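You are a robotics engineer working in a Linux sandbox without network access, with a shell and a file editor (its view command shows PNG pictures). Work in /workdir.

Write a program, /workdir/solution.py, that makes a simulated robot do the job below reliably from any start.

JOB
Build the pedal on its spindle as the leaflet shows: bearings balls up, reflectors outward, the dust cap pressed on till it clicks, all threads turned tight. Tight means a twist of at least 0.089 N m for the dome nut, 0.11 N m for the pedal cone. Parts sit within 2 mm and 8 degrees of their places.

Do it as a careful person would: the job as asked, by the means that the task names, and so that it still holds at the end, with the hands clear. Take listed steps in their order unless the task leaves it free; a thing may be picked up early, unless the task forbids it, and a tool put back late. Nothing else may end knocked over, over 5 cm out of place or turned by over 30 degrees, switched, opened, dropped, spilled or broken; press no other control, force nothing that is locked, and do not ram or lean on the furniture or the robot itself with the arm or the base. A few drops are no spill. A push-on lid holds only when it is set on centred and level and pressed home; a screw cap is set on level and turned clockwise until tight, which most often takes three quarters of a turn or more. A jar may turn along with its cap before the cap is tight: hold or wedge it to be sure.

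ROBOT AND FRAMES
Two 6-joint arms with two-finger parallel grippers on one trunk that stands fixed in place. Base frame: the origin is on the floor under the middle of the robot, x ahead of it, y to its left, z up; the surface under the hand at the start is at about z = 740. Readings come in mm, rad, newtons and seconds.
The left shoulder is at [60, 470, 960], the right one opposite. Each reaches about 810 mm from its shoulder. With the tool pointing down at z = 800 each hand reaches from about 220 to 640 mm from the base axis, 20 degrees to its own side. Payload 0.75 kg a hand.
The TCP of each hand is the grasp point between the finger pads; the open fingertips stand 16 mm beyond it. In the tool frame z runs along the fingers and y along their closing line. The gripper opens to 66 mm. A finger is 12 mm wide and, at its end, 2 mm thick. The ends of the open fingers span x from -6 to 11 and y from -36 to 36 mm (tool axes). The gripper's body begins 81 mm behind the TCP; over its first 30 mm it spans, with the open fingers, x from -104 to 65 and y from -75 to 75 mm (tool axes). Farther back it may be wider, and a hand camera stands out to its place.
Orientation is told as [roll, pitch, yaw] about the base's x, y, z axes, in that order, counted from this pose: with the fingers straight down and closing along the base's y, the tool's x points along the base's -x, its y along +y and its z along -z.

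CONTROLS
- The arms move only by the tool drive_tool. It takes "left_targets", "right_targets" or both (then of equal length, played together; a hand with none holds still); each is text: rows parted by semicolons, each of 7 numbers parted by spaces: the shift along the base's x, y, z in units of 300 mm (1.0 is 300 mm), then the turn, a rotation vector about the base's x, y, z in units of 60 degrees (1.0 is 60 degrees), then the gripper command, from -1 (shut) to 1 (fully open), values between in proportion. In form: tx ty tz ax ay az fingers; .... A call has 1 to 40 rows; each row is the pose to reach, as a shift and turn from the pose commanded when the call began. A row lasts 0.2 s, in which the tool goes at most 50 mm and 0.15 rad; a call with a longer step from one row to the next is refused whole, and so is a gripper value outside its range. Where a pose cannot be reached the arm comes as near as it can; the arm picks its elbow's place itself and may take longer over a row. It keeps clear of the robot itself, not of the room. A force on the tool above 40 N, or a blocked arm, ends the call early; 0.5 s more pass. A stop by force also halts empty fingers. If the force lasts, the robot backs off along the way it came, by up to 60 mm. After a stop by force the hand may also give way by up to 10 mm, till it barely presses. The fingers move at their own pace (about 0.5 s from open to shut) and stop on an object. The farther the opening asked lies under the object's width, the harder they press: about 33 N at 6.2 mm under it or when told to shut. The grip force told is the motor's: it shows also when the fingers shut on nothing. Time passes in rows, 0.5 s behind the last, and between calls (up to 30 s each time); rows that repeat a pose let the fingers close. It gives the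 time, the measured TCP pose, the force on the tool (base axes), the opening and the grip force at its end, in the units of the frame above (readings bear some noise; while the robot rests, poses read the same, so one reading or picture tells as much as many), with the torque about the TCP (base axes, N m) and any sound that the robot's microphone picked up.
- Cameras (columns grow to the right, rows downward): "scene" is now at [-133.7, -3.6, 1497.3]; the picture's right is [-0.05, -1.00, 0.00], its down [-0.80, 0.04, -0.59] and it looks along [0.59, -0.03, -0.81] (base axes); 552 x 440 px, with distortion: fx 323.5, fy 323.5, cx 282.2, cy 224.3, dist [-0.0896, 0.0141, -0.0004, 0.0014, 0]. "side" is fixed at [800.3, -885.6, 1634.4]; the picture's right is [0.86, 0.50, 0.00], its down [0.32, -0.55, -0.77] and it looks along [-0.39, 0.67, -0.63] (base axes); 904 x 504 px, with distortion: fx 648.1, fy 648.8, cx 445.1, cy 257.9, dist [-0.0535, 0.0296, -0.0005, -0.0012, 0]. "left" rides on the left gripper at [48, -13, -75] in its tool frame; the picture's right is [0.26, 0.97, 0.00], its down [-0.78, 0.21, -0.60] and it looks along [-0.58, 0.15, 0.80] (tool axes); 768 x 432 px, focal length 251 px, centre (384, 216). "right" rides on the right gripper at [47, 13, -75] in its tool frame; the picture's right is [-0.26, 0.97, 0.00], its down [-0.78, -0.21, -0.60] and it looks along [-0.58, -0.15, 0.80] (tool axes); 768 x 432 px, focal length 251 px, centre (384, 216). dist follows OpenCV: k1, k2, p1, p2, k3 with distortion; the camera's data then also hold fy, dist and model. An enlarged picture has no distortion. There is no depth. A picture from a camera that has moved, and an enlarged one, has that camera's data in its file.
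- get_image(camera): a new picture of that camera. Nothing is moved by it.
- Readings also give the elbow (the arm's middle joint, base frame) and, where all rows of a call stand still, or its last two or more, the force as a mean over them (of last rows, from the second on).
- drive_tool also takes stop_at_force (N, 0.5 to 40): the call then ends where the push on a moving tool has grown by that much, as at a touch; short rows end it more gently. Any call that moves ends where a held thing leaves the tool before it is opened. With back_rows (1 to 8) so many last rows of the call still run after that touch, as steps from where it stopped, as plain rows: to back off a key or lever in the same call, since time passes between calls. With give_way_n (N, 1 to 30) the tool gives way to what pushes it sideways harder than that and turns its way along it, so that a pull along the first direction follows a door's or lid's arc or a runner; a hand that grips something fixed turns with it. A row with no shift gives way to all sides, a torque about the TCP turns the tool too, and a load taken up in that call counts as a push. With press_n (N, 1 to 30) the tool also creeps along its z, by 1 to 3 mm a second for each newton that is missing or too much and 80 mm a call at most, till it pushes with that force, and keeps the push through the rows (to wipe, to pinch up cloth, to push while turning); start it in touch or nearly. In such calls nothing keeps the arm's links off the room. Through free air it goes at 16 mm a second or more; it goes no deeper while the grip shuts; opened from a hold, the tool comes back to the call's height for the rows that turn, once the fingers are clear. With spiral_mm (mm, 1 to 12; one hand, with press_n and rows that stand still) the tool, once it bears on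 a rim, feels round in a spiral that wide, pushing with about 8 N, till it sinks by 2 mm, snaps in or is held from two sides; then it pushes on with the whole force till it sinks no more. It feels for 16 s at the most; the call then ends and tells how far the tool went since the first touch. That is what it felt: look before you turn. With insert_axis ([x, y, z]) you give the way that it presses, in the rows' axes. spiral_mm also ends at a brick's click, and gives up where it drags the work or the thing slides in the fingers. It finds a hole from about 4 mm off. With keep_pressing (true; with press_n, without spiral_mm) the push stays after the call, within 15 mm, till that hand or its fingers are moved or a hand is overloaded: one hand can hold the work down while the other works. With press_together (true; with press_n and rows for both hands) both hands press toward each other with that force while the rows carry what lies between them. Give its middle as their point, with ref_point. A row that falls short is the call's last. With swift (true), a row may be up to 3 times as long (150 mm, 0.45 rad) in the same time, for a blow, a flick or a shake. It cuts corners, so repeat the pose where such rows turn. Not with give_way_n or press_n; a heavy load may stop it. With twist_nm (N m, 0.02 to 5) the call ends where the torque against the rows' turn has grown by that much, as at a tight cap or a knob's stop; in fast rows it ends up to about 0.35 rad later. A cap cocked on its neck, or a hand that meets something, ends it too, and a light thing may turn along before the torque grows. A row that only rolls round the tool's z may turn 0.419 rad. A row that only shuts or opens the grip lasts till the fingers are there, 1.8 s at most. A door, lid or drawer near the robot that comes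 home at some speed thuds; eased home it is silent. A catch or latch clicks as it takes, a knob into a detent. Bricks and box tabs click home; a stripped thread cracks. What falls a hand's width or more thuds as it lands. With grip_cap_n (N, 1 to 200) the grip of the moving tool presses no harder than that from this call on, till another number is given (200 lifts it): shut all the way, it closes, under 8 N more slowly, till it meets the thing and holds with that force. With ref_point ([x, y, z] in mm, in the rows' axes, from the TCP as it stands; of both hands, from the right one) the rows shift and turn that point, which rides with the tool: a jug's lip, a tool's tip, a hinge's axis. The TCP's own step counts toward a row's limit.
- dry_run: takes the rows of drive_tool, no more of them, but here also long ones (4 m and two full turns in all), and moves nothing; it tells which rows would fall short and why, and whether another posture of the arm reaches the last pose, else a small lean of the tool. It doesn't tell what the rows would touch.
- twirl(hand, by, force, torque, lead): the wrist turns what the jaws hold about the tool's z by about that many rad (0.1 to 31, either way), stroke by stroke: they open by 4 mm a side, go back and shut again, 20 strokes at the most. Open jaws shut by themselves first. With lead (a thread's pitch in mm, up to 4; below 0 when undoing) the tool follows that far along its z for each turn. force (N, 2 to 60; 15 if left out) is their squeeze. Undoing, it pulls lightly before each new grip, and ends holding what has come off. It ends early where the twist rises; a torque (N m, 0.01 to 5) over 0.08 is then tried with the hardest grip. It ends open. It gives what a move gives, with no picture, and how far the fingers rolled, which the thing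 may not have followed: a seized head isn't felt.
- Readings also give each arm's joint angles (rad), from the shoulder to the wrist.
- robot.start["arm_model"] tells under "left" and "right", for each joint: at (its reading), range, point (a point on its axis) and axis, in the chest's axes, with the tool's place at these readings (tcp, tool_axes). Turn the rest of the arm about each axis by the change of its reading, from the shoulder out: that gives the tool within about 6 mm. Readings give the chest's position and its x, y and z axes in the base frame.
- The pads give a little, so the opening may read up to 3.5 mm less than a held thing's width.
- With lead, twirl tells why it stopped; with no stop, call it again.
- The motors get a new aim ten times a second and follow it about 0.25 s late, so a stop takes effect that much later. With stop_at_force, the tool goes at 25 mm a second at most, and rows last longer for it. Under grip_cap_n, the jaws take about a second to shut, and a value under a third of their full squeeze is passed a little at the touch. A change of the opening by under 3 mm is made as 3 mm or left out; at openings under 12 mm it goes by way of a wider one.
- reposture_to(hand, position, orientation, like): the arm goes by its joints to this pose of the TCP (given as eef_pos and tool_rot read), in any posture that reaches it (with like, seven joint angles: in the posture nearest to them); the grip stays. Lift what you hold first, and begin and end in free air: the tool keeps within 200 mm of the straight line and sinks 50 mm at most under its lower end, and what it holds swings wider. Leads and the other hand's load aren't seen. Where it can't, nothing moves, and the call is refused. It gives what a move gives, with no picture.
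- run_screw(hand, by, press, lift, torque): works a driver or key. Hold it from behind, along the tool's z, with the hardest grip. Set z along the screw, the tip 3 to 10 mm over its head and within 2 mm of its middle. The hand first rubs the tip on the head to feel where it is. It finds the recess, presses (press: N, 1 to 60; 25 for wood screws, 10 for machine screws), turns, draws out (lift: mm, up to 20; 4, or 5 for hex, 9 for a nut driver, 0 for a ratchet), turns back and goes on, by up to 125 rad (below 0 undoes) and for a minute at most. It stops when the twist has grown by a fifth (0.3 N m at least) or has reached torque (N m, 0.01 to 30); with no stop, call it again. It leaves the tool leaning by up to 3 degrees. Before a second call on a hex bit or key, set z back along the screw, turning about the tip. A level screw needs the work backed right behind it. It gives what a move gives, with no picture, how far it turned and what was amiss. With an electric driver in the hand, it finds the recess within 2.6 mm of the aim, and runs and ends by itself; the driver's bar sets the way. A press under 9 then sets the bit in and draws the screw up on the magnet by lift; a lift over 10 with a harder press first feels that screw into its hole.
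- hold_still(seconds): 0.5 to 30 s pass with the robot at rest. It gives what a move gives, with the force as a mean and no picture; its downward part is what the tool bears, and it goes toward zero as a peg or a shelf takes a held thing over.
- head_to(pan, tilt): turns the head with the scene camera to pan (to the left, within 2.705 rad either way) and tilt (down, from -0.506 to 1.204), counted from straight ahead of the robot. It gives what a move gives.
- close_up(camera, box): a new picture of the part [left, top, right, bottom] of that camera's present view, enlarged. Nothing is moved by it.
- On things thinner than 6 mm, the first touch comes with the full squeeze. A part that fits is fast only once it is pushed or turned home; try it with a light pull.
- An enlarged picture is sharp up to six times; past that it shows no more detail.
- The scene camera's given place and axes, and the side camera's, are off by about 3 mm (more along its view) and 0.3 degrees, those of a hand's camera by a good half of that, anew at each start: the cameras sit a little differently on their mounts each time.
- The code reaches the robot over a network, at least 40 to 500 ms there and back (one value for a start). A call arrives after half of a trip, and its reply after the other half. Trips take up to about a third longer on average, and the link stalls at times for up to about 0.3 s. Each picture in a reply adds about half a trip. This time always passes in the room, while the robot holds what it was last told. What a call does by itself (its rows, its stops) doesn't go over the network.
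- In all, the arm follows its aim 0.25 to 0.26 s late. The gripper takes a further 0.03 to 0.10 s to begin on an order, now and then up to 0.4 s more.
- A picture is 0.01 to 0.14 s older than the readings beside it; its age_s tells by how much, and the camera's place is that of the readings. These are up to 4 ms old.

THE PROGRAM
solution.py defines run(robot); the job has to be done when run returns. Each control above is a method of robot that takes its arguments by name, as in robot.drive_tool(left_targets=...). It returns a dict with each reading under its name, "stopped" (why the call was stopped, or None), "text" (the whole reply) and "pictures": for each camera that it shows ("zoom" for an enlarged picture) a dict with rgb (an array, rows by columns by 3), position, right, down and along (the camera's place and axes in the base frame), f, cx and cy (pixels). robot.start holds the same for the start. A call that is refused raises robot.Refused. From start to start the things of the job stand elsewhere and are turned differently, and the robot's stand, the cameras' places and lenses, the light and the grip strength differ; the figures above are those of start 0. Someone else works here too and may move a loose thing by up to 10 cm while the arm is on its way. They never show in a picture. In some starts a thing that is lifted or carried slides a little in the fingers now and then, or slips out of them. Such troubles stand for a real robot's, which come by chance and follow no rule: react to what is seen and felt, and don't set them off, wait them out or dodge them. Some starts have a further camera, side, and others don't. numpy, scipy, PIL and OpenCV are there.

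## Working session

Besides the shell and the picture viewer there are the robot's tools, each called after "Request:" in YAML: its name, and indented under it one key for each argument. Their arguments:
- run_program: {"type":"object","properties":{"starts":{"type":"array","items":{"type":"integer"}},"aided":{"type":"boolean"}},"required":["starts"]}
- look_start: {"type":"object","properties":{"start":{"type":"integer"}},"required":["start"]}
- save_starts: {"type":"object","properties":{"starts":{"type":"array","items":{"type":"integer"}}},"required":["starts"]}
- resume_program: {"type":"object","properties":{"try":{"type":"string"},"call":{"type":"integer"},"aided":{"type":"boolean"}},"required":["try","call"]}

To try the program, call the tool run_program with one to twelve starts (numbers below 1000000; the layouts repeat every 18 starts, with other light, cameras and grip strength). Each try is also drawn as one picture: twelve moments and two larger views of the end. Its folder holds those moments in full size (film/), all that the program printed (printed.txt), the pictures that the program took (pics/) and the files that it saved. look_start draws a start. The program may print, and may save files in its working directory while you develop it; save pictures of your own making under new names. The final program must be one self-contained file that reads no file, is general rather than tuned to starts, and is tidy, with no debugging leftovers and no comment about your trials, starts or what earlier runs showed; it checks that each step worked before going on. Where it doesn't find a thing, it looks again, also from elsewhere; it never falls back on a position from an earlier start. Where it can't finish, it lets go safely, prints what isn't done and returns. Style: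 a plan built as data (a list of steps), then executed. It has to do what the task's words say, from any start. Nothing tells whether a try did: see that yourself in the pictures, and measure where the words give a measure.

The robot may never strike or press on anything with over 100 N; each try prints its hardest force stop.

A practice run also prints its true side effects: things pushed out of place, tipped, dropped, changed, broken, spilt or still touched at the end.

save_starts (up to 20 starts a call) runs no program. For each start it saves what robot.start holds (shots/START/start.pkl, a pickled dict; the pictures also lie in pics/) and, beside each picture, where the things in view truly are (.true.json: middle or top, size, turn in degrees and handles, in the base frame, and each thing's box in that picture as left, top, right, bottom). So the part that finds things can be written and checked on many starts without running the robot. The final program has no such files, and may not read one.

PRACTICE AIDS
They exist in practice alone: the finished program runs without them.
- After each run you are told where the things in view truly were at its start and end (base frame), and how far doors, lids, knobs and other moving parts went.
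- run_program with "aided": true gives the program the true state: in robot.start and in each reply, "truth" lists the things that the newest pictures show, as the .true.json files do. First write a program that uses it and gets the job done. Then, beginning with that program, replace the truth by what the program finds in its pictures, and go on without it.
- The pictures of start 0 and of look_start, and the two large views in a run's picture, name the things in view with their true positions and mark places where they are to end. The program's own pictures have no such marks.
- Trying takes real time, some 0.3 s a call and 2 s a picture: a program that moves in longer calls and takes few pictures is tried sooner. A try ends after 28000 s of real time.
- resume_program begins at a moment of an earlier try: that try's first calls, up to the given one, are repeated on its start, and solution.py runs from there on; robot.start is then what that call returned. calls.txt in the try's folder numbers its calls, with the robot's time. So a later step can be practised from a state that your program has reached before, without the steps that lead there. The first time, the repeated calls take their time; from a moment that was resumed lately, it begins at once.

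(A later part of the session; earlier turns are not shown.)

```bash
cd /workdir && cat src/60_planning.py
```

```text
# ---------------------------------------------------------------- planning moves

PLAY = 8.0      # the fingers open this much wider than a part
CLOCK = np.arange(12) * WHOLE / 12
UPRIGHT_REACH = 560.0       # from a shoulder to where a hand that points down works well on the pedal


class Room:
    """Tells how near a hand comes to the things about it."""

    def __init__(self, bench, *without):
        self.ground, self.bodies = bench.ground, bench.bodies(*without)
        self.clouds = [body.cloud for body in self.bodies]
        self.boxes = np.array([(cloud.min(0), cloud.max(0)) for cloud in self.clouds])

    def gap(self, mover, enough):
        corners = mover.corners
        gap = min(enough, corners[:, 2].min() - TABLE)
        low, high = corners.min(0) - gap, corners.max(0) + gap
        for k in np.flatnonzero(np.all((self.boxes[:, 0] < high) & (self.boxes[:, 1] > low), axis=1)):
            near = self.clouds[k][np.all((self.clouds[k] > low) & (self.clouds[k] < high), axis=1)]
            gap = min(gap, self.bodies[k].gap(corners).min(), mover.gap(near).min(initial=gap))
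        return gap

    def gaps(self, hand, opening, load=None):
        """How far the fingers with their load, and the rest of the gripper, keep from everything."""
        riders = fingers_at(opening) + ([load] if load else [])
        return min(self.gap(body.moved(hand @ body.pose), 25) for body in riders), self.gap(Body(GRIPPER, hand), 30)

    def sunk(self, hand, opening):
        """How far the hand must rise for its fingertips to clear the ground as they shut."""
        tips = carry(hand, [(x, y, FINGER_TIP) for x in (-2, 9) for half in (opening / 2 + 2, (opening - PLAY) / 2) for y in (-half, half)])
        return max(0, (self.ground.height(tips) + 0.4 - tips[:, 2]).max())


@dataclass(eq=False)
class Move:
    """An arm takes a part and brings it to a goal."""
    grip: Grip
    hold: np.ndarray            # the hand in the part's axes
    pitch: float                # of the fingers against the part's axis
    arm: Arm = None
    goal: np.ndarray = None
    cost: float = 0.0
    final: bool = False         # whether the goal is on the pedal

    @property
    def opening(self):
        return self.grip.width + PLAY


@cache
def holds(kind):
    """The moves, as yet without arm or goal, in which the hand itself clears the part."""
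    found = []
    for grip, pitch in itertools.product(kind.grips, np.arange(-100, 101, 5 if kind.period == HALF else 10) * DEG):
        pad = (0.5 if kind.threaded and not pitch else 3.5 + 3 * np.sin(2 * pitch), 0, 12.5)
        for yaw in grip.phase + np.arange(0, WHOLE - 0.01, grip.period or 15 * DEG):
            hold = pose(grip.point, tool_axes(yaw, pitch)) @ inverse(pose(pad))
            cloud = carry(inverse(hold), kind.shape.cloud)
            if GRIPPER.gap(cloud).min() > 3 and all(finger.gap(cloud).min() > 1.5 for finger in fingers_at(grip.width + PLAY)):
                found.append(Move(grip, hold, pitch))
    return found


def slant(hand):
    """A cost for a hand that leans, above all with its camera low."""
    return 2.5 * np.arccos(min(1, -hand[2, 2])) ** 2 + 2 * min(0, hand[2, 0]) ** 2


def cheapest(moves, risk):
    """The move whose cost and risk are least together, or None. Risks take time to reckon."""
    best = None
    for move in sorted(moves, key=lambda option: option.cost):
        if move.cost >= (best.cost - 0.3 if best else np.inf):
            break
        move.cost += risk(move)
        if move.cost < (best.cost if best else np.inf):
            best = move
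    return best


class Planner:
    """Chooses the arm, the hold and the goal for one part."""

    def __init__(self, bench, part):
        self.bench, self.part, self.kind, self.room = bench, part, part.kind, Room(bench, part)
        self.known = {}

    def remembered(self, function, hand, *more):
        key = (function, np.int32(np.round(hand * 20)).tobytes(), more)
            self.known[key] = function(hand, *more)

    def effort(self, arm, hand):
        return self.remembered(arm.linkage.strain, hand) + slant(hand)

    def risk(self, hands, opening):
        """A cost for the tightest of these poses. A fingertip may just touch what is under it."""
        worst = 0
        for hand in hands:
            fingers, gripper = self.remembered(self.room.gaps, raised(hand, 2), opening)
            if fingers < 0.8 or gripper < 5:
                return np.inf
            worst = max(worst, 5 * np.exp(-fingers / 0.8) * (fingers < 2.3) + 6 * np.exp(-gripper / 6))
        wider = self.remembered(self.room.gaps, raised(hands[0], 2), opening + 5)[0]
        return worst + 0.4 * max(0, 2 - wider)

    def risk_on_table(self, move, frame):
        hand = frame @ move.hold
        return self.risk([hand @ pose((0, 0, -back)) for back in (0, 20, 45, 70)] + [raised(hand, 35)], move.opening)

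    def takings(self, frame):
        """The moves, as yet without a goal, that take the part from this pose."""
        for move in holds(self.kind):
            hand = frame @ move.hold
            short = self.room.sunk(hand, move.opening) / -hand[2, 2] if hand[2, 2] < -0.4 else np.inf
            for arm in self.bench.arms if short <= move.grip.slack else []:
                cost = self.effort(arm, hand) + move.grip.cost + 0.2 * short
                if cost < np.inf:
                    yield replace(move, hold=move.hold @ pose((0, 0, -short)), arm=arm, cost=cost)

    def fitting(self, frame, seat, depth):
        """The best move from this pose straight on to the seat, which lies so deep under its entry."""
        period = 0 if self.kind.threaded else self.kind.period
        goals = [seat @ upright(0, 0, 0, yaw) for yaw in np.arange(0, WHOLE - 0.01, period or 30 * DEG)]
        moves = [replace(move, goal=goal, final=True, cost=move.cost + 1.5 * self.effort(move.arm, raised(goal @ move.hold, depth + 6)))
                 for move in self.takings(frame) if move.grip.fits and abs(move.pitch) < (0.01 if self.kind.threaded else 1.3) for goal in goals]
        for move in moves if self.kind.threaded else []:
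            move.cost += 0.5 * (move.arm.linkage.joints(move.goal @ move.hold)[5] + 1)      # leaves room for a long first stroke

        def risk(move):
            hands = [raised(move.goal @ move.hold, height) for height in (min(depth, self.kind.drop), 8 + depth / 2, 8 + depth)]
            return self.risk_on_table(move, frame) + self.risk(hands, move.opening)

        return cheapest(moves, risk)

    def free_spots(self):
        """Places well apart where the part may be put down, those that both arms reach best first."""
        radius = self.kind.radius
        spots = np.mgrid[240:640:10, -450:450:10, TABLE:TABLE + 1].reshape(3, -1).T
        clear = KDTree(np.vstack(self.room.clouds)[:, :2]).query(spots[:, :2])[0] - radius
        spots = spots[(clear > 18) & (clear < 70) & (self.bench.foreign.query(spots)[0] > radius + 30)]
        farthest = np.max([norm(spots - arm.linkage.shoulder, axis=1) for arm in self.bench.arms], axis=0)
        chosen = []
        for spot in spots[np.argsort(farthest + 0.3 * norm(spots - self.part.place, axis=1))]:
            if all(norm(spot - other) > 25 + radius for other in chosen):
                chosen.append(spot)
                yield spot

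    def put_at(self, move, spot, axes, onward):
        """The move with a goal on the table."""
        goal = self.remembered(self.resting, pose(spot, axes))
        effort = self.effort(move.arm, goal @ move.hold)
        drop = self.room.sunk(goal @ move.hold, move.opening) if effort < np.inf else 0
        return replace(move, goal=raised(goal, drop), final=False, cost=move.cost + effort + onward + 0.2 * drop)

    def resting(self, frame):
        return self.room.ground.rested(self.kind.shape, frame[:3, :3], frame[None, :3, 3])[0]

    def standing(self, moves, onward):
        """The best of these moves with a goal at which the part is left upright; onward lists poses and their costs."""
        options = []
        for move, (frame, cost) in itertools.product(moves, onward):
            leans = (move.pitch, np.clip(move.pitch, -0.35, 0.35), move.pitch + 0.25, move.pitch - 0.25)
            for tilt in np.unique(np.clip(move.pitch - np.array(leans), -self.kind.tip, self.kind.tip)):
                axes = turn(tilt * (frame @ move.hold)[:3, 1]) @ frame[:3, :3]
                options.append(self.put_at(move, frame[:3, 3], axes, cost + 3 * abs(tilt)))
        return cheapest(options, lambda move: self.risk_on_table(move, move.goal))

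    def putting_away(self, move):
        """This move, with a goal on the table."""
        spots = itertools.islice(self.free_spots(), 30)
        move = self.standing([replace(move, cost=0)], [(upright(*spot, yaw), 0) for spot in spots for yaw in CLOCK])
        if not move:
            raise Trouble(f"no place to put the {self.part.name} down was found")
        return move

    def relays(self, seat, depth):
        """For each spot from which the part could go on: the poses in which it could stand there, with their costs."""
        for spot in itertools.islice(self.free_spots(), 50):
            count = round(self.kind.period / CLOCK[1]) or 1
            sequels = [self.fitting(self.resting(upright(*spot, yaw)), seat, depth) for yaw in CLOCK[:count]]
            if any(sequels):
                yield [(upright(*spot, yaw), sequel.cost + 2) for yaw, sequel in zip(CLOCK, itertools.cycle(sequels)) if sequel]

    def safe_takings(self, frame):
        """The best taking for each arm, grip and pitch."""
        groups = {}
        for move in self.takings(frame):
            groups.setdefault((move.arm, move.grip, move.pitch), []).append(move)
        return list(filter(None, (cheapest(group, lambda move: self.risk_on_table(move, frame)) for group in groups.values())))

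    def next_move(self, seat, depth):
        """Straight on to the pedal if that can be done well, else to a better place on the table."""
        frame = self.part.pose
        direct = self.fitting(frame, seat, depth)
        if direct and direct.cost < 7:
            return direct
        onward = sum(itertools.islice(self.relays(seat, depth), 8), [])
        relay = self.standing(self.safe_takings(frame), onward)
        if not direct and not relay:
            raise Trouble(f"no way to take the {self.part.name} was found")
        return min(filter(None, (direct, relay)), key=lambda move: move.cost)

    def tamping(self, seat, ready):
        """A move in which the fingertips bear on the part's top, as squarely as can be; one arm stands ready."""
        grip, moves = Grip((0, 0, self.kind.top[0]), self.kind.top[1], 0), []
        yaws = np.arange(0, WHOLE - 0.01, HALF if self.kind.period else 5 * DEG)
        for arm, pitch, yaw in itertools.product(self.bench.arms, np.arange(-30, 31, 5) * DEG, yaws):
            hold = pose(grip.point, tool_axes(yaw, pitch))
            hold = hold @ inverse(pose((3.5 - 5 * np.clip(12 * hold[2, 0], -1, 1), 0, FINGER_TIP + 0.5)))
            turn = norm(difference(seat @ hold, arm.hand)[3:]) if arm is ready else 2
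            moves.append(Move(grip, hold, pitch, arm, seat, self.effort(arm, raised(seat @ hold, 20)) + 20 * abs(pitch) + turn))
        move = cheapest(moves, lambda option: self.risk([raised(seat @ option.hold, 7)], option.opening))
        if not move:
            raise Trouble(f"the {self.part.name} cannot be reached")
        return move

    def towing(self):
        """A straight slide of the jig to where the arms work better on it, or None."""
        jig = self.part
        ways = np.mgrid[-250:101:10, -200:201:10, 0:1].reshape(3, -1).T.astype(float)
        studs = carry(jig.pose, [(-STUD_OFFSET, 0, 0), (STUD_OFFSET, 0, 0)]) + ways[:, None]
        left, right = (norm((studs - arm.linkage.shoulder)[..., :2], axis=2).max(1) - UPRIGHT_REACH for arm in self.bench.arms)
        shared = 4 * np.maximum(right, 0) + 1.2 * np.maximum(left, 0)
        handed_over = 4 * np.maximum(left, 0) + 0.7 * abs(right - 115) + 120
        margins = self.bench.foreign.query(carry(jig.pose, box(94, 70, 0)) + ways[:, None])[0].min(1)
        costs = np.minimum(shared, handed_over) + 0.7 * np.maximum(38 - margins, 0) + 0.05 * norm(ways, axis=1) + 30 * ways.any(1)
        base = jig.cloud[jig.cloud[:, 2] < TABLE + 1][::2, :2]
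        things = KDTree(np.vstack(self.room.clouds)[:, :2])
        at_first, takings = things.query(base)[0].min(), list(self.takings(jig.pose))
        for k in np.argsort(costs):
            way, length = ways[k], norm(ways[k])
            if not length:
                break
            stations = np.arange(length, 0, -12)
            if margins[k] > 6 and all(things.query(base + way[:2] * gone / length)[0].min() > min(12, at_first - 1 + gone / 15) for gone in stations):
                goal = shifted(jig.pose, way)
                moves = [replace(move, goal=goal, cost=move.cost + self.effort(move.arm, goal @ move.hold)
                                 - 3 * abs((goal @ move.hold)[:3, 1] @ way) / length) for move in takings]
                move = cheapest(moves, lambda option: self.risk_on_table(option, jig.pose) + self.risk_on_table(option, option.goal))
                if move:
                    return move
        return None
```

```bash
cd /workdir && cat src/40_arm.py
```

```text
# ---------------------------------------------------------------- the arms

FLANGE = ry(-np.pi / 2) @ TOOL_DOWN
JOINT_LOW = np.array([-2.6, -1.2, 0.62, -1.5, 0.22, -2.85])
JOINT_HIGH = np.array([2.6, 1.16, 2.7, 1.5, 2.1, 2.85])
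FULL_OPENING = 66.0
FINGER_TIP = 16.5
GRIPPER = gripper_shape()
COMPLIANCE = 1 / np.array([130e3, 265e3, 230e3, 120e3, 120e3, 15e3])
FINGERS = {side: finger_shape(side) for side in (1, -1)}


class Trouble(Exception):
    """A step did not go as it should."""


def expect(stopped):
    if stopped:
        raise Trouble(stopped)


def fingers_at(opening):
    """Both fingers, in the tool's axes."""
    return [Body(shape, pose((0, side * opening / 2, 0))) for side, shape in FINGERS.items()]


def enlarged(robot, camera, lens, points):
    """An enlarged picture that holds these points, which are given in the camera's axes."""
    pixels = np.clip(lens.project(points), 0, lens.size)
    low, high = pixels.min(0), pixels.max(0)
    half = lens.size * max(1 / 6, *((high - low) / lens.size)) / 2
    middle = np.clip((low + high) / 2, half, lens.size - half)
    box = [int(round(value)) for value in (*(middle - half), *(middle + half))]
    return Picture(robot.close_up(camera=camera, box=box)["pictures"]["zoom"])


class Linkage:
    """An arm's geometry, and a filter that learns how the real hand strays from the one it reads."""

    # joint offsets, sag under load, twist of the hand, shift of the table, twist at this posture
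    SPREAD = np.r_[[0.025] * 6, [0.02] * 4, [1.5] * 3, [0.01] * 3, [6, 6, 3], [0.8] * 3, [0.005] * 3]

    def __init__(self, shoulder):
        self.shoulder = np.array(shoulder, float)
        self.errors = np.zeros(len(self.SPREAD))
        self.doubt = np.diag(self.SPREAD ** 2)
        self.posture = np.zeros(6)

    def forward(self, q):
        upper = rz(q[0]) @ ry(q[1])
        fore = upper @ ry(q[2] - np.pi / 2)
        hand = fore @ rx(q[3]) @ ry(q[4]) @ rx(q[5])
        return pose(self.shoulder + upper @ [60, 0, 300] + 300 * fore[:, 0] + 200 * hand[:, 0], hand @ FLANGE)

    def wrist(self, frame):
        return frame[:3, 3] - 200 * frame[:3, 2] - self.shoulder

    def joints(self, frame):
        wrist, upper = self.wrist(frame), np.hypot(60, 300)
        span, waist = norm(wrist), np.arctan2(wrist[1], wrist[0])
        rise = np.arcsin(wrist[2] / span)
        upper_rise = rise + np.arccos(min(1, (upper ** 2 + span ** 2 - 300 ** 2) / (2 * upper * span)))
        fore_rise = rise - np.arccos(min(1, (300 ** 2 + span ** 2 - upper ** 2) / (600 * span)))
        lift = np.arctan2(300, 60) - upper_rise
        m = (rz(waist) @ ry(-fore_rise)).T @ frame[:3, :3] @ FLANGE.T
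        return np.array([waist, lift, np.pi / 2 - fore_rise - lift, np.arctan2(m[1, 0], -m[2, 0]),
                         np.arccos(np.clip(m[0, 0], -1, 1)), np.arctan2(m[0, 1], m[0, 2])])

    def jacobian(self, q, point=(0, 0, 0)):
        """The twist of a point of the hand for each joint's turn."""
        upper = rz(q[0]) @ ry(q[1])
        fore = upper @ ry(q[2] - np.pi / 2)
        hand, elbow = self.forward(q), self.shoulder + upper @ [60, 0, 300]
        axes = np.array([UP, upper[:, 1], upper[:, 1], fore[:, 0], fore @ rx(q[3])[:, 1], hand[:3, 2]])
        pivots = np.array([self.shoulder] * 2 + [elbow] + [elbow + 300 * fore[:, 0]] * 3)
        return np.c_[np.cross(axes, carry(hand, point) - pivots), axes].T

    def loads(self, q):
        """How hard gravity pulls at each joint, from about -1 to 1."""
        return -self.jacobian(q, (0, 0, -100))[2] / [500, 500, 300, 100, 100, 100]

    def real(self, told, errors=None):
        e = self.errors if errors is None else errors
        q = self.joints(told)
        bent = self.forward(q + e[:6] + np.r_[0, e[6:10], 0] * self.loads(q)) @ inverse(self.forward(q)) @ told
        return nudged(shifted(bent @ nudged(np.eye(4), e[10:16]), e[16:19]), e[19:])

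    def to_tell(self, real):
        told = real
        for _ in range(4):
            told = nudged(told, difference(real, self.real(told)))
        return told

    def _rates(self, told):
        here = self.real(told)
        return np.array([difference(self.real(told, self.errors + step), here) for step in np.diag(self.SPREAD / 100)]).T * 100 / self.SPREAD

    def foresee(self, told):
        """The real pose, and its covariance, after the arm has come to this reading."""
        q = self.joints(told)
        kept = np.r_[np.ones(19), np.full(6, np.exp(-0.05 - norm(q - self.posture)))]
        self.errors, self.posture = self.errors * kept, q
        self.doubt = self.doubt * np.outer(kept, kept) + np.diag((1 - kept ** 2) * self.SPREAD ** 2)
        rates = self._rates(told)
        return self.real(told), rates @ self.doubt @ rates.T

    def learn(self, told, real, covariance):
        before = self.errors
        for _ in range(2):
            rates = self._rates(told)
            gain = self.doubt @ rates.T @ np.linalg.inv(rates @ self.doubt @ rates.T + covariance)
            self.errors = before + gain @ (difference(real, self.real(told)) + rates @ (self.errors - before))
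        self.doubt = self.doubt - gain @ rates @ self.doubt

    def strain(self, real):
        """A cost that grows as the joints near their limits at this pose, and is infinite past them."""
        q = self.joints(real) - self.errors[:6]
        margins = np.minimum(q - JOINT_LOW, JOINT_HIGH - q)
        return np.exp(-margins / 0.12).sum() + 0.06 * q[5] ** 2 if margins.min() > 0 else np.inf

    def eased(self, told, limit=590.0):
        """The pose, leant about the fingers as far as the arm needs to reach it."""
        for _ in range(40):
            wrist = self.wrist(told)
            if norm(wrist) <= limit + 0.5:
                break
            told = nudged(told, np.r_[0, 0, 0, unit(np.cross(told[:3, 2], wrist)) * min(0.1, (norm(wrist) - limit) / 200)])
        return told


class Bands:
    """Each joint sticks within a band about its aim. A filter learns where the bands lie."""

    # a stray of the commanded pose, the bands' middles, their half widths
    SPREAD = np.r_[np.zeros(6), np.array([1, 8, 5, 2, 3, 1, 0.6, 4, 2.5, 1.2, 1.2, 0.8]) / 1000]

    def __init__(self, linkage):
        self.linkage = linkage
        self.errors, self.doubt = np.zeros(12), np.diag(self.SPREAD ** 2)

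    def aim(self, q, ways=0):
        """Where to aim joints that are to come to q in these directions, or to stay there."""
        loads = self.linkage.loads(q)
        middle = loads * [0, 0.03, 0.006, 0.004, 0.004, 0] + self.errors[:6]
        half = [0.0024, 0.004, 0.006, 0.003, 0.0045, 0.0035] + abs(loads) * [0, 0.016, 0, 0, 0, 0] + self.errors[6:]
        return q - middle + ways * half

    def reset_stray(self, spread):
        self.doubt = block_diag(spread, self.doubt[6:, 6:])

    def learn(self, before, wanted, reached, ways):
        """Learns from a move through free air, and tells by which twist the commanded pose was off."""
        self.doubt += np.diag(self.SPREAD ** 2) * (0.004 + 0.2 * min(1, norm(wanted - before)))
        back, driven = np.linalg.pinv(self.linkage.jacobian(wanted)), abs(ways) == 1
        scatter = back @ doubt(0.35, 0.35, 0.09, 0.09) @ back.T + np.diag(self.SPREAD[6:12] / 3) ** 2
        miss = reached - wanted - 0.7 * np.sqrt(np.diag(scatter)) * ways * (ways * (reached - before) < 0.0005)
        rates = np.c_[back, np.eye(6), -np.diag(ways)][driven]
        expected = rates @ self.doubt @ rates.T + scatter[driven][:, driven]
        gain, limit = self.doubt @ rates.T @ np.linalg.inv(expected), 3 * np.sqrt(np.diag(expected))
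        step = gain @ np.clip(miss[driven], -limit, limit)
        self.errors = np.clip(self.errors + step[6:], -3.5 * self.SPREAD[6:], 3.5 * self.SPREAD[6:])
        self.doubt -= gain @ rates @ self.doubt
        return step[:6]


class Arm:
    """Moves one arm, allowing for its sag and friction."""

    def __init__(self, robot, name):
        self.robot, self.name, self.side = robot, name, 1 if name == "left" else -1
        self.linkage = Linkage((60, 470 * self.side, 960))
        self.sounds = ""
        self.note(robot.start)
        self.command = self.told
        self.lens = Picture(robot.start["pictures"][name])
        self.mount = self.told_mount = inverse(self.told) @ self.lens.told
        self.opening = FULL_OPENING
        self.bands = Bands(self.linkage)
        self.part = self.load = None        # what it holds, and its shape in the tool's axes
        self.home = pose((300, 480 * self.side, 1010), TOOL_DOWN)

    def read(self, key):
        return np.array(self.reply[f"{self.name}_{key}"], float)

    def note(self, reply):
        self.reply = reply
        self.sounds += str(reply.get("heard") or "")
        self.told = pose(self.read("eef_pos"), Rotation.from_euler("xyz", self.read("tool_rot")).as_matrix() @ TOOL_DOWN)

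    @property
    def q(self):
        return self.linkage.joints(self.told)

    @property
    def hand(self):
        return self.linkage.real(self.told)

    @property
    def gap(self):
        return float(self.read("finger_gap"))

    @property
    def twist(self):
        """The torque with which the wrist turns clockwise."""
        return -self.read("wrist_torque") @ self.told[:3, 2]

    def go_home(self):
        self.command = self.home
        self.bands.reset_stray(doubt(0, 0, 0, 0))
        self.note(self.robot.reposture_to(hand=self.name, position=list(self.home[:3, 3]), orientation=[0, 0, 0]))

    def take_over(self):
        """After a stop, the arm is aimed about where it stays put."""
        self.command = self.linkage.forward(self.bands.aim(self.q))
        self.bands.reset_stray(doubt(2, 4, 0.5, 0.3))

    def drive(self, frames, opening=None, turn=0.147, **options):
        """Commands these poses in turn, then the opening. Tells why the arm stopped early, if it did."""
        dense, last = [], self.command
        for frame in frames:
            step = difference(frame, last)
            count = int(max(norm(step[:3]) / 49, norm(step[3:]) / turn)) + 1
            dense += [(nudged(last, step * (k + 1) / count), self.opening) for k in range(count)]
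            last = frame
        if opening is not None:
            self.opening = float(np.clip(opening, 0, FULL_OPENING))
            dense.append((dense[-1][0], self.opening))
        for first in range(0, len(dense), 40):
            chunk = dense[first:first + 40]
            rows = [[*difference(frame, self.command) / np.repeat([300, 60 * DEG], 3), 2 * gap / FULL_OPENING - 1] for frame, gap in chunk]
            text = "; ".join(" ".join(f"{value:.6f}" for value in row) for row in rows)
            self.note(self.robot.drive_tool(**{f"{self.name}_targets": text}, **options))
            self.command = chunk[-1][0]
            if self.reply["stopped"]:
                self.take_over()
                return self.reply["stopped"]
        return None

    def follow(self, path, free=True, push=(0, 0, 0), **options):
        """Takes the joints along the path, against a push in N; free tells that nothing is touched on the way."""
        path = np.vstack([self.q, path])
        ways = np.clip(np.diff(path, axis=0) / 0.0003, -1, 1)
        if len(path) > 2:
            ways = np.vstack([0.8 * ways[0], ways])
        aims = [self.bands.aim(q, way) + COMPLIANCE * (np.array(push) @ self.linkage.jacobian(q, (0, 0, FINGER_TIP))[:3])
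                for q, way in zip(path[-len(ways):], ways)]
        stopped = self.drive([self.linkage.forward(q) for q in aims], **options)
        if free and not stopped:
            self.command = nudged(self.command, self.bands.learn(path[0], path[-1], self.q, ways[-1]))
        return stopped

    def route(self, *goals):
        """The joints' path for a quick move by way of these poses."""
        linkage, path = self.linkage, [self.q]
        for goal in goals:
            start, end = path[-1], linkage.joints(linkage.eased(linkage.to_tell(linkage.eased(goal, 594)), 596))
            frames = linkage.forward(start), linkage.forward(end)
            count = int(max(norm(frames[1][:3, 3] - frames[0][:3, 3]) / 32, max(abs(end - start)) / 0.13)) + 1
            for share in np.arange(1, count + 1) / count:
                frame = linkage.forward(start + share * (end - start))
                frame[:3, 3] = frames[0][:3, 3] + share * (frames[1][:3, 3] - frames[0][:3, 3])
                path.append(linkage.joints(linkage.eased(frame, 596)))
        path.insert(-1, 0.2 * path[-2] + 0.8 * path[-1])
        return path[1:]

    def glide(self, goal, pace=5.0, **options):
        """A slow, straight move; the pace is in mm a row."""
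        start = self.hand
        way = difference(goal, start)
        count = int(max(norm(way[:3]), 150 * norm(way[3:])) / pace) + 1
        frames = [nudged(start, way * (k + 1) / count) for k in range(count)]
        return self.follow([self.linkage.joints(self.linkage.eased(self.linkage.to_tell(frame), 597)) for frame in frames], **options)

    def miss(self, goal, point):
        """The twist about a point of the hand that would bring the hand to the goal."""
        return difference(goal @ pose(point), self.hand @ pose(point))

    def trim(self, wanted, rates):
        """One small step with as few joints as will do, since each that moves adds its own scatter."""
        steps = []
        for count in range(1, 7):
            for chosen in map(list, itertools.combinations(range(6), count)):
                step = np.zeros(6)
                step[chosen] = np.linalg.lstsq(rates[:, chosen], wanted, rcond=None)[0]
                steps.append((np.sum((rates @ step - wanted) ** 2) + 0.35 * (count + (2 in chosen)), step))
        return self.follow([self.q + min(steps, key=lambda option: option[0])[1]])

    def settle(self, goal, point=(0, 0, FINGER_TIP), across=0.6, up=0.8, tilt=0.9, tries=14):
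        """Steps until a point of the hand is where the goal puts it; up counts along the shoulder's swing.

        Tells whether it was there from the first.
        """
        scale = np.diag(1 / np.array([across, across, up, tilt * DEG, tilt * DEG, 0.7 * DEG]))
        swing = self.linkage.jacobian(self.q, point)[:3, 1]
        scale[:2, 2] = -swing[:2] / swing[2] / across
        places = []
        for attempt in range(tries):
            shares = scale @ self.miss(goal, point)
            if max(norm(shares[:2]), abs(shares[2]), norm(shares[3:])) < 1 + 0.05 * attempt:
                return attempt == 0
            places.append(self.told[:3, 3])
            if attempt > 4 and np.ptp(places[-6:], axis=0).max() < 0.4:
                break
            expect(self.trim(shares, scale @ self.linkage.jacobian(self.q, point)))
        return False

    def swung_up(self, hand, point, height):
        """The hand's pose when the shoulder alone has raised a point of it by this height."""
        q = self.linkage.joints(hand)
        q[1] += height / self.linkage.jacobian(q, point)[2, 1]
        return self.linkage.forward(q)

    def dip(self, point, depth):
        """Lowers a point of the hand by the shoulder alone, which keeps it best on its line. If held up, it pushes lightly."""
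        level = carry(self.told, point)[2] - depth
        for more in (0.5, 3.0):
            left = carry(self.told, point)[2] - level
            if left > 1.5:
                expect(self.follow([self.linkage.joints(self.swung_up(self.told, point, -(left + more) * k / 3)) for k in (1, 2, 3)], free=False))

    def roll(self, angle, pace=0.4, sink=0.0, **options):
        """Turns the wrist alone, clockwise, by so many rad a row; the hand may sink as it turns."""
        count = int(abs(angle) / pace) + 1
        frames = [self.command @ pose((0, 0, share * sink), rz(share * angle)) for share in np.arange(1, count + 1) / count]
        return self.drive(frames, turn=pace, **options)

    def set_fingers(self, opening, bearing=0.0):
        """Relaxes the joints first, or the fingers' jolt would set them sliding. The hand may bear down with so many N."""
        for _ in range(3):
            if not self.follow([self.q], free=False, push=-bearing * UP, opening=opening):
                return

    def picture(self, points=None):
        """A picture from the hand's camera, enlarged on these points if any are given."""
        if points is None:
            picture = Picture(self.robot.get_image(camera=self.name)["pictures"][self.name])
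        else:
            picture = enlarged(self.robot, self.name, self.lens, carry(inverse(self.hand @ self.mount), points))
        told = picture.told @ inverse(self.told_mount)
        if norm(difference(told, self.told) * [1, 1, 1, 100, 100, 100]) > 0.7:
            self.told = told
        return picture

    def sight(self, pictures):
        """The hand camera's pictures, from where it is thought to be."""
        hand, covariance = self.linkage.foresee(self.told)
        riders = [body.moved(inverse(self.mount) @ body.pose) for body in fingers_at(self.gap) + [self.load] if body]
        return Sight(pictures, hand @ self.mount, doubt_at(covariance, hand[:3, :3] @ self.mount[:3, 3]), riders)

    def align_camera(self):
        """Finds by the fingers' edges how the camera sits on the hand."""
        picture = self.picture(carry(self.hand, [(0, side * (self.gap / 2 + 17), 0) for side in FINGERS]))
        view = self.told_mount[:3, 2]
        spread = doubt(1.1, 1.1, 0.1, 0.1) + block_diag(6 * np.outer(view, view), np.zeros((3, 3)))
        sight = Sight([picture], self.told_mount, spread)
        if settle_on(sight, fingers_at(self.gap), sight) > 0.7:
            self.mount = sight.pose
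```

```bash
cd /workdir && cat exp/trace.py exp/rp.py exp/dump.py exp/e12.py exp/cut.sh; cat build.sh; ls dumps/*/ | head -20; ls dumps; du -sh dumps; ls runs/039_start1 | head; ls runs/039_start1/pics | head -3
```

```text
# ---- tracing (development only)
import traceback as _tb
K6=np.array([1,1,1,57.3,57.3,57.3])
def _f(v,n=1): return '['+' '.join(f'{x:.{n}f}' for x in np.ravel(v))+']'
def _hs(h): return f"lean{np.degrees(np.arccos(min(1,-h[2,2])))*(1 if h[2,0]<=0 else -1):.0f} az{np.degrees(np.arctan2(-h[0,1],h[1,1])):.0f}"
def _tr(part,frame):
    c=[t for t in Rec.truth if part.name.split()[-1] in t['name']]
    if not c: return ''
    t=min(c,key=lambda t:norm(t['centre']-carry(frame,part.shape.bounds[0]))); j=[u for u in Rec.truth if 'spindle' in u['name']]
    return 'TRUE '+_f(np.array(t['centre'])-([*j[0]['centre'][:2],740] if j else 0),0)+f" tilt {t['tilt']} yaw {wrap(t['yaw']-(j[0]['yaw'] if j else 0),360):.0f}"
def _wrap(cls,name,before=None,after=None):
    fn=getattr(cls,name)
    def w(self,*a,**k):
        st=before(self,*a,**k) if before else None
        r=fn(self,*a,**k)
        if after: after(self,r,st,*a,**k)
        return r
    setattr(cls,name,w)
def _draw(sight,bodies,others,tag,k=-1):
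    p=sight.pictures[k]; im=cv2.cvtColor(p.rgb,cv2.COLOR_RGB2BGR)
    for b in bodies:
        for u in sight.samples(b,p,[*bodies,*others])[1]: cv2.circle(im,tuple(int(v) for v in np.round(u*16)),14,(0,255,0),-1,cv2.LINE_AA,4)
    _os.makedirs('ov',exist_ok=True); cv2.imwrite(f'ov/{Rec.n:04d}_{tag}.jpg',im,[1,80])
def _look(b,sight,h0,arm,anchor,*a,**k):
    say(f' look {anchor.name or "mat"} {anchor.support:.2f}',_f(difference(arm.hand,h0)*K6)); _draw(sight,[anchor],b.bodies(),'w',0)
_wrap(Bench,'look',lambda b,arm,*a,**k:arm.hand,_look)
def _refit(b,r,st,sight,part,*a,**k):
    say(f'  refit {part.name} {r.support:.2f}',_f(difference(r.pose,part.pose)*K6)); _draw(sight,[r],b.bodies(part),'r')
_wrap(Bench,'refit',None,_refit)
def _match(b,r,st,part,sight,*a,**k):
    say(f'  match {part.name} {r.support:.2f}',_f(r.place,0),f'tilt {tilt_of(r.pose)/DEG:.0f}'); _draw(sight,[r],b.bodies(part),'m'+part.name[:3])
_wrap(Bench,'match',None,_match)
_so=settle_on
def settle_on(sight,bodies,mover,others=(),**k):
    p=mover.pose; r=_so(sight,bodies,mover,others,**k)
    if norm(sight.pose[:3,3])<150:
        say(f'  inhand {getattr(mover,"name","mount")} {r:.2f}',_f(difference(mover.pose,p)*K6),'at',_f(mover.pose[:3,3])); _draw(sight,bodies,others,'h')
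    return r
def _plan(p,m,t,*a,**k):
    if m: say(f'PLAN {p.part.name}: {m.arm.name} w{m.grip.width} pitch{m.pitch/DEG:.0f} pick {_hs(p.part.pose@m.hold)} put {_hs(m.goal@m.hold)} at {_f(m.goal[:3,3],0)} final={m.final} cost {m.cost:.1f} cpu {_time.process_time()-t:.1f}')
for _n in('next_move','towing','putting_away'): _wrap(Planner,_n,lambda *a,**k:_time.process_time(),_plan)
_wrap(Arm,'settle',lambda *a,**k:Rec.n,lambda arm,r,n,goal,point=(0,0,FINGER_TIP),*a,**k:say(f'  settle {Rec.n-n}',_f(arm.miss(goal,point)*K6)))
_wrap(Arm,'glide',None,lambda arm,r,n,goal,*a,**k:say('  glide',_f(arm.miss(goal,(0,0,12))*K6),'F',_f(arm.read('wrist_force'),0),arm.gap,*([f"push {-k['push'][2]:.0f} z {carry(arm.hand,(3.5,0,16.5))[2]-740:.1f}"] if 'push' in k else [])))
_wrap(Arm,'set_fingers',lambda arm,*a,**k:arm.hand,lambda arm,r,h,o,**k:say(f'  fingers {o:.1f} -> {arm.gap} {arm.read("gripper_force")}N',_f(difference(arm.hand,h)*K6)))
_wrap(Fitter,'inspect',None,lambda w,seat,st,*a,**k:say('  >> off seat',_f(difference(w.arm.hand@w.arm.load.pose,w.seat)*K6),'gates',[round(g.z-w.step.z,1) for g in w.step.gates],_tr(w.arm.part,w.arm.hand@w.arm.load.pose)))
_wrap(Worker,'travel',lambda *a:_time.process_time(),lambda w,r,t,goal:say('  travel',_f(goal[:3,3],0),'miss',_f(w.arm.miss(goal,(0,0,0))*K6,0),f'cpu {_time.process_time()-t:.1f}'))
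_wrap(Arm,'go_home',None,lambda arm,r,st:say('  bands',_f(arm.bands.errors*1e3)))
_wrap(Fitter,'unseated',None,lambda w,r,st,h:say(f'  SEATED {r:.1f} from {h:.0f}',w.part.name,f'{w.part.support:.2f}',_f(difference(w.part.pose,w.seat)*K6),_tr(w.part,w.part.pose)))
_wrap(Fitter,'push_down',None,lambda w,r,st,goal,*a:say('  NOTE pushed',_f(w.arm.miss(goal,(0,0,16))*K6),_f(w.arm.read('wrist_force'),0)))
_wrap(Arm,'roll',None,lambda arm,r,st,angle,*a,**k:say(f'  roll {angle:.2f} q6 {arm.q[5]:.3f} tw {arm.twist:.2f}',arm.gap,r or ''))
def _trouble(self,msg): Exception.__init__(self,msg); say('TROUBLE',msg)
Trouble.__init__=_trouble
class _P(_pickle.Pickler):
    def persistent_id(s,o):
        if isinstance(o,Rec): return 'robot'
        if isinstance(o,type) and globals().get(o.__name__) is o and o.__module__==Body.__module__: return o.__name__
        return _IDS.get(id(o))
_OBJ={n:v for n,v in list(globals().items()) if isinstance(v,Kind)}; _OBJ.update({n+'.s':v.shape for n,v in list(_OBJ.items())}); _OBJ.update({f'mat{i}':k[0] for i,k in enumerate(KIT)}); _IDS={id(v):n for n,v in _OBJ.items()}
def snapshot(bench,tag):
    for l in [bench.lens]+[a.lens for a in bench.arms]: l.rgb=l.light=l.tensor=None
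    for a in bench.arms: a.reply={k:v for k,v in a.reply.items() if k!='pictures'}
    with open(f'snap_{Rec.n}.pkl','wb') as f: _P(f).dump((bench,tag,Rec.n))
    say(f'===== {tag} {PLAN[tag].title} real {_time.time()-_T0:.0f} cpu {_time.process_time():.0f}')
def restore(robot,path):
    class U(_pickle.Unpickler):
        def persistent_load(s,n): return robot if n=='robot' else _OBJ.get(n) or globals()[n]
    bench,tag,Rec.n=U(open('/workdir/runs/'+path,'rb')).load(); return bench,tag
_wrap(Worker,'carry_out',lambda w:snapshot(w.bench,PLAN.index(w.step)))
_wrap(Fitter,'recover',lambda w,a:say('RECOVER',a,_tr(w.part,w.part.pose)))
_wrap(Worker,'put_down',lambda w:w.arm.part,lambda w,r,part:say('  PUT',_f(part.place,0),f'tilt {tilt_of(part.pose)/DEG:.0f}',_tr(part,part.pose)))
def _track(b,r,st): say('TRACK',*[_f(difference(l.pose,p)[[0,1,5]]*[1,1,57.3],0) for l,p in zip([b.jig,*b.ground.mats],st)],'jig at',_f(b.jig.place[:2],0),f'{yaw_of(b.jig.pose)/DEG:.0f}',[(t['centre'][:2],t['yaw']) for t in Rec.truth if 'spindle' in t['name']],_SUP[-6:])
_SUP=[]
_wrap(Finder,'refine',None,lambda f,r,st,*a,**k:_SUP.append(round(float(r.support),2)))
_wrap(Bench,'track_landmarks',lambda b:[_SUP.clear()]and[l.pose for l in [b.jig,*b.ground.mats]],_track)
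_print=print
def print(*a,**k):
    if 'file' not in k:
        say('PRINT',*a)
        if _sys.exc_info()[0] not in (None,Trouble): say(_tb.format_exc())
    _print(*a,**k)
"robot that replays a logged run"
import sys,os,glob,pickle,cv2
sys.path.insert(0,'/workdir/exp')
from ld import load
class Replay:
    class Refused(Exception): pass
    def __init__(s,run): s.run=run; s.L={e['n']:e for e in load(run)}; s.n=min(s.L); s.index(); s.start=s.reply(s.n)
    def index(s):
        s.files={}; F=sorted(glob.glob(f'/workdir/runs/{s.run}/pics/*.png'),key=lambda f:int(os.path.basename(f).split('_')[0]))
        for c in('zoom','left','right','scene','side'): s.files.update(zip([(n,c) for n,e in s.L.items() if c in e['pics']],[f for f in F if f.endswith(c+'.png')]))
    def reply(s,n):
        e=dict(s.L[n]); e['pictures']={}
        for c,p in e.pop('pics').items():
            f=s.files.get((n,c),'')
            e['pictures'][c]={**{k:v for k,v in p.items() if k!='png'},'rgb':cv2.imread(f)[...,::-1].copy() if os.path.exists(f) else cv2.imdecode(p['png'],1)}
        return e
    def __getattr__(s,name):
        if name.startswith('__'): raise AttributeError(name)
        def call(**kw):
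            s.n+=1
            if s.L[s.n]['call']!=name: raise KeyError(f'diverged at {s.n}: {name} for {s.L[s.n]["call"]}')
            return s.reply(s.n)
        return call
"replays runs with their own program and dumps the worker before each look of interest: dumps/RUN/N_method.pkl"
from rp import *
for run in sys.argv[1:]:
    d=f'/workdir/dumps/{run}'; os.system(f'rm -rf {d}'); os.makedirs(d); os.chdir(d)
    G={'__name__':'__main__'}; exec(compile(open(f'/workdir/runs/{run}/solution.py').read(),'sol','exec'),G)
    G['_draw']=lambda *a,**k:None
    def rec(s,name,kw,r):
        if 'truth' in r: G['Rec'].truth=r['truth']
        if G['Rec'].n>1800: raise KeyError
    G['Rec']._rec=rec
    def dumper(name):
        def f(w,*a,**k):
            b=getattr(w,'bench',w)
            for arm in b.arms: arm.reply={k:v for k,v in arm.reply.items() if k!='pictures'}
            with open(f"{G['Rec'].n:04d}_{name}.pkl",'wb') as f: G['_P'](f).dump((w,a,k))
        return f
    for c,name in(('Fitter','inspect'),('Fitter','unseated'),('Worker','travel'),('Bench','study'),('Bench','track_landmarks'),('Fitter','recover')): G['_wrap'](G[c],name,dumper(name))
    G['run'](Replay(run))
def run(robot):
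    robot=Rec(robot); path,*last=open('/workdir/exp/snap.txt').read().split(); b,tag=restore(robot,path)
    try:
        for step in PLAN[tag:int(last[0])+1 if last else None]:
            if not step.worker(b,step).carry_out(): break
    except Exception: say(_tb.format_exc())
#!/bin/bash
# cut.sh RUN a b [drop-regex]: log lines of calls a..b
awk -F'[][]' -v a=$2 -v b=$3 '$2+0>=a && $2+0<=b' /workdir/runs/$1/say.txt | grep -vE "^ |${4:-look|inhand|refit}" | cut -c1-150
#!/bin/bash
# build.sh            -> final solution.py ;  build.sh exp/x.py ... -> with the harness and these files appended
cd /workdir
if [ $# -eq 0 ]; then cat src/[0-9]*.py > solution.py; else (echo 'import os; os.environ["OPENBLAS_NUM_THREADS"]="1"'; cat src/[0-9]*.py exp/harness.py "$@") > solution.py; fi
python -c "import ast;ast.parse(open('/workdir/solution.py').read())" && wc -l solution.py
python3 /workdir/exp/lint.py
dumps/039_start1/:
0014_travel.pkl
0015_study.pkl
0018_study.pkl
0020_study.pkl
0031_travel.pkl
0033_track_landmarks.pkl
0039_travel.pkl
0040_study.pkl
0042_study.pkl
0045_study.pkl
0054_travel.pkl
0056_track_landmarks.pkl
0062_travel.pkl
0063_study.pkl
0066_study.pkl
0069_study.pkl
0079_travel.pkl
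0081_track_landmarks.pkl
0088_travel.pkl
039_start1
039_start11
039_start13
039_start2
039_start3
039_start4
039_start5
039_start7
590M	dumps
calls.txt
film
film.png
log.pkl
ov
pics
printed.txt
say.txt
snap_0.pkl
snap_13.pkl
000_left.json
000_left.png
000_right.json
```

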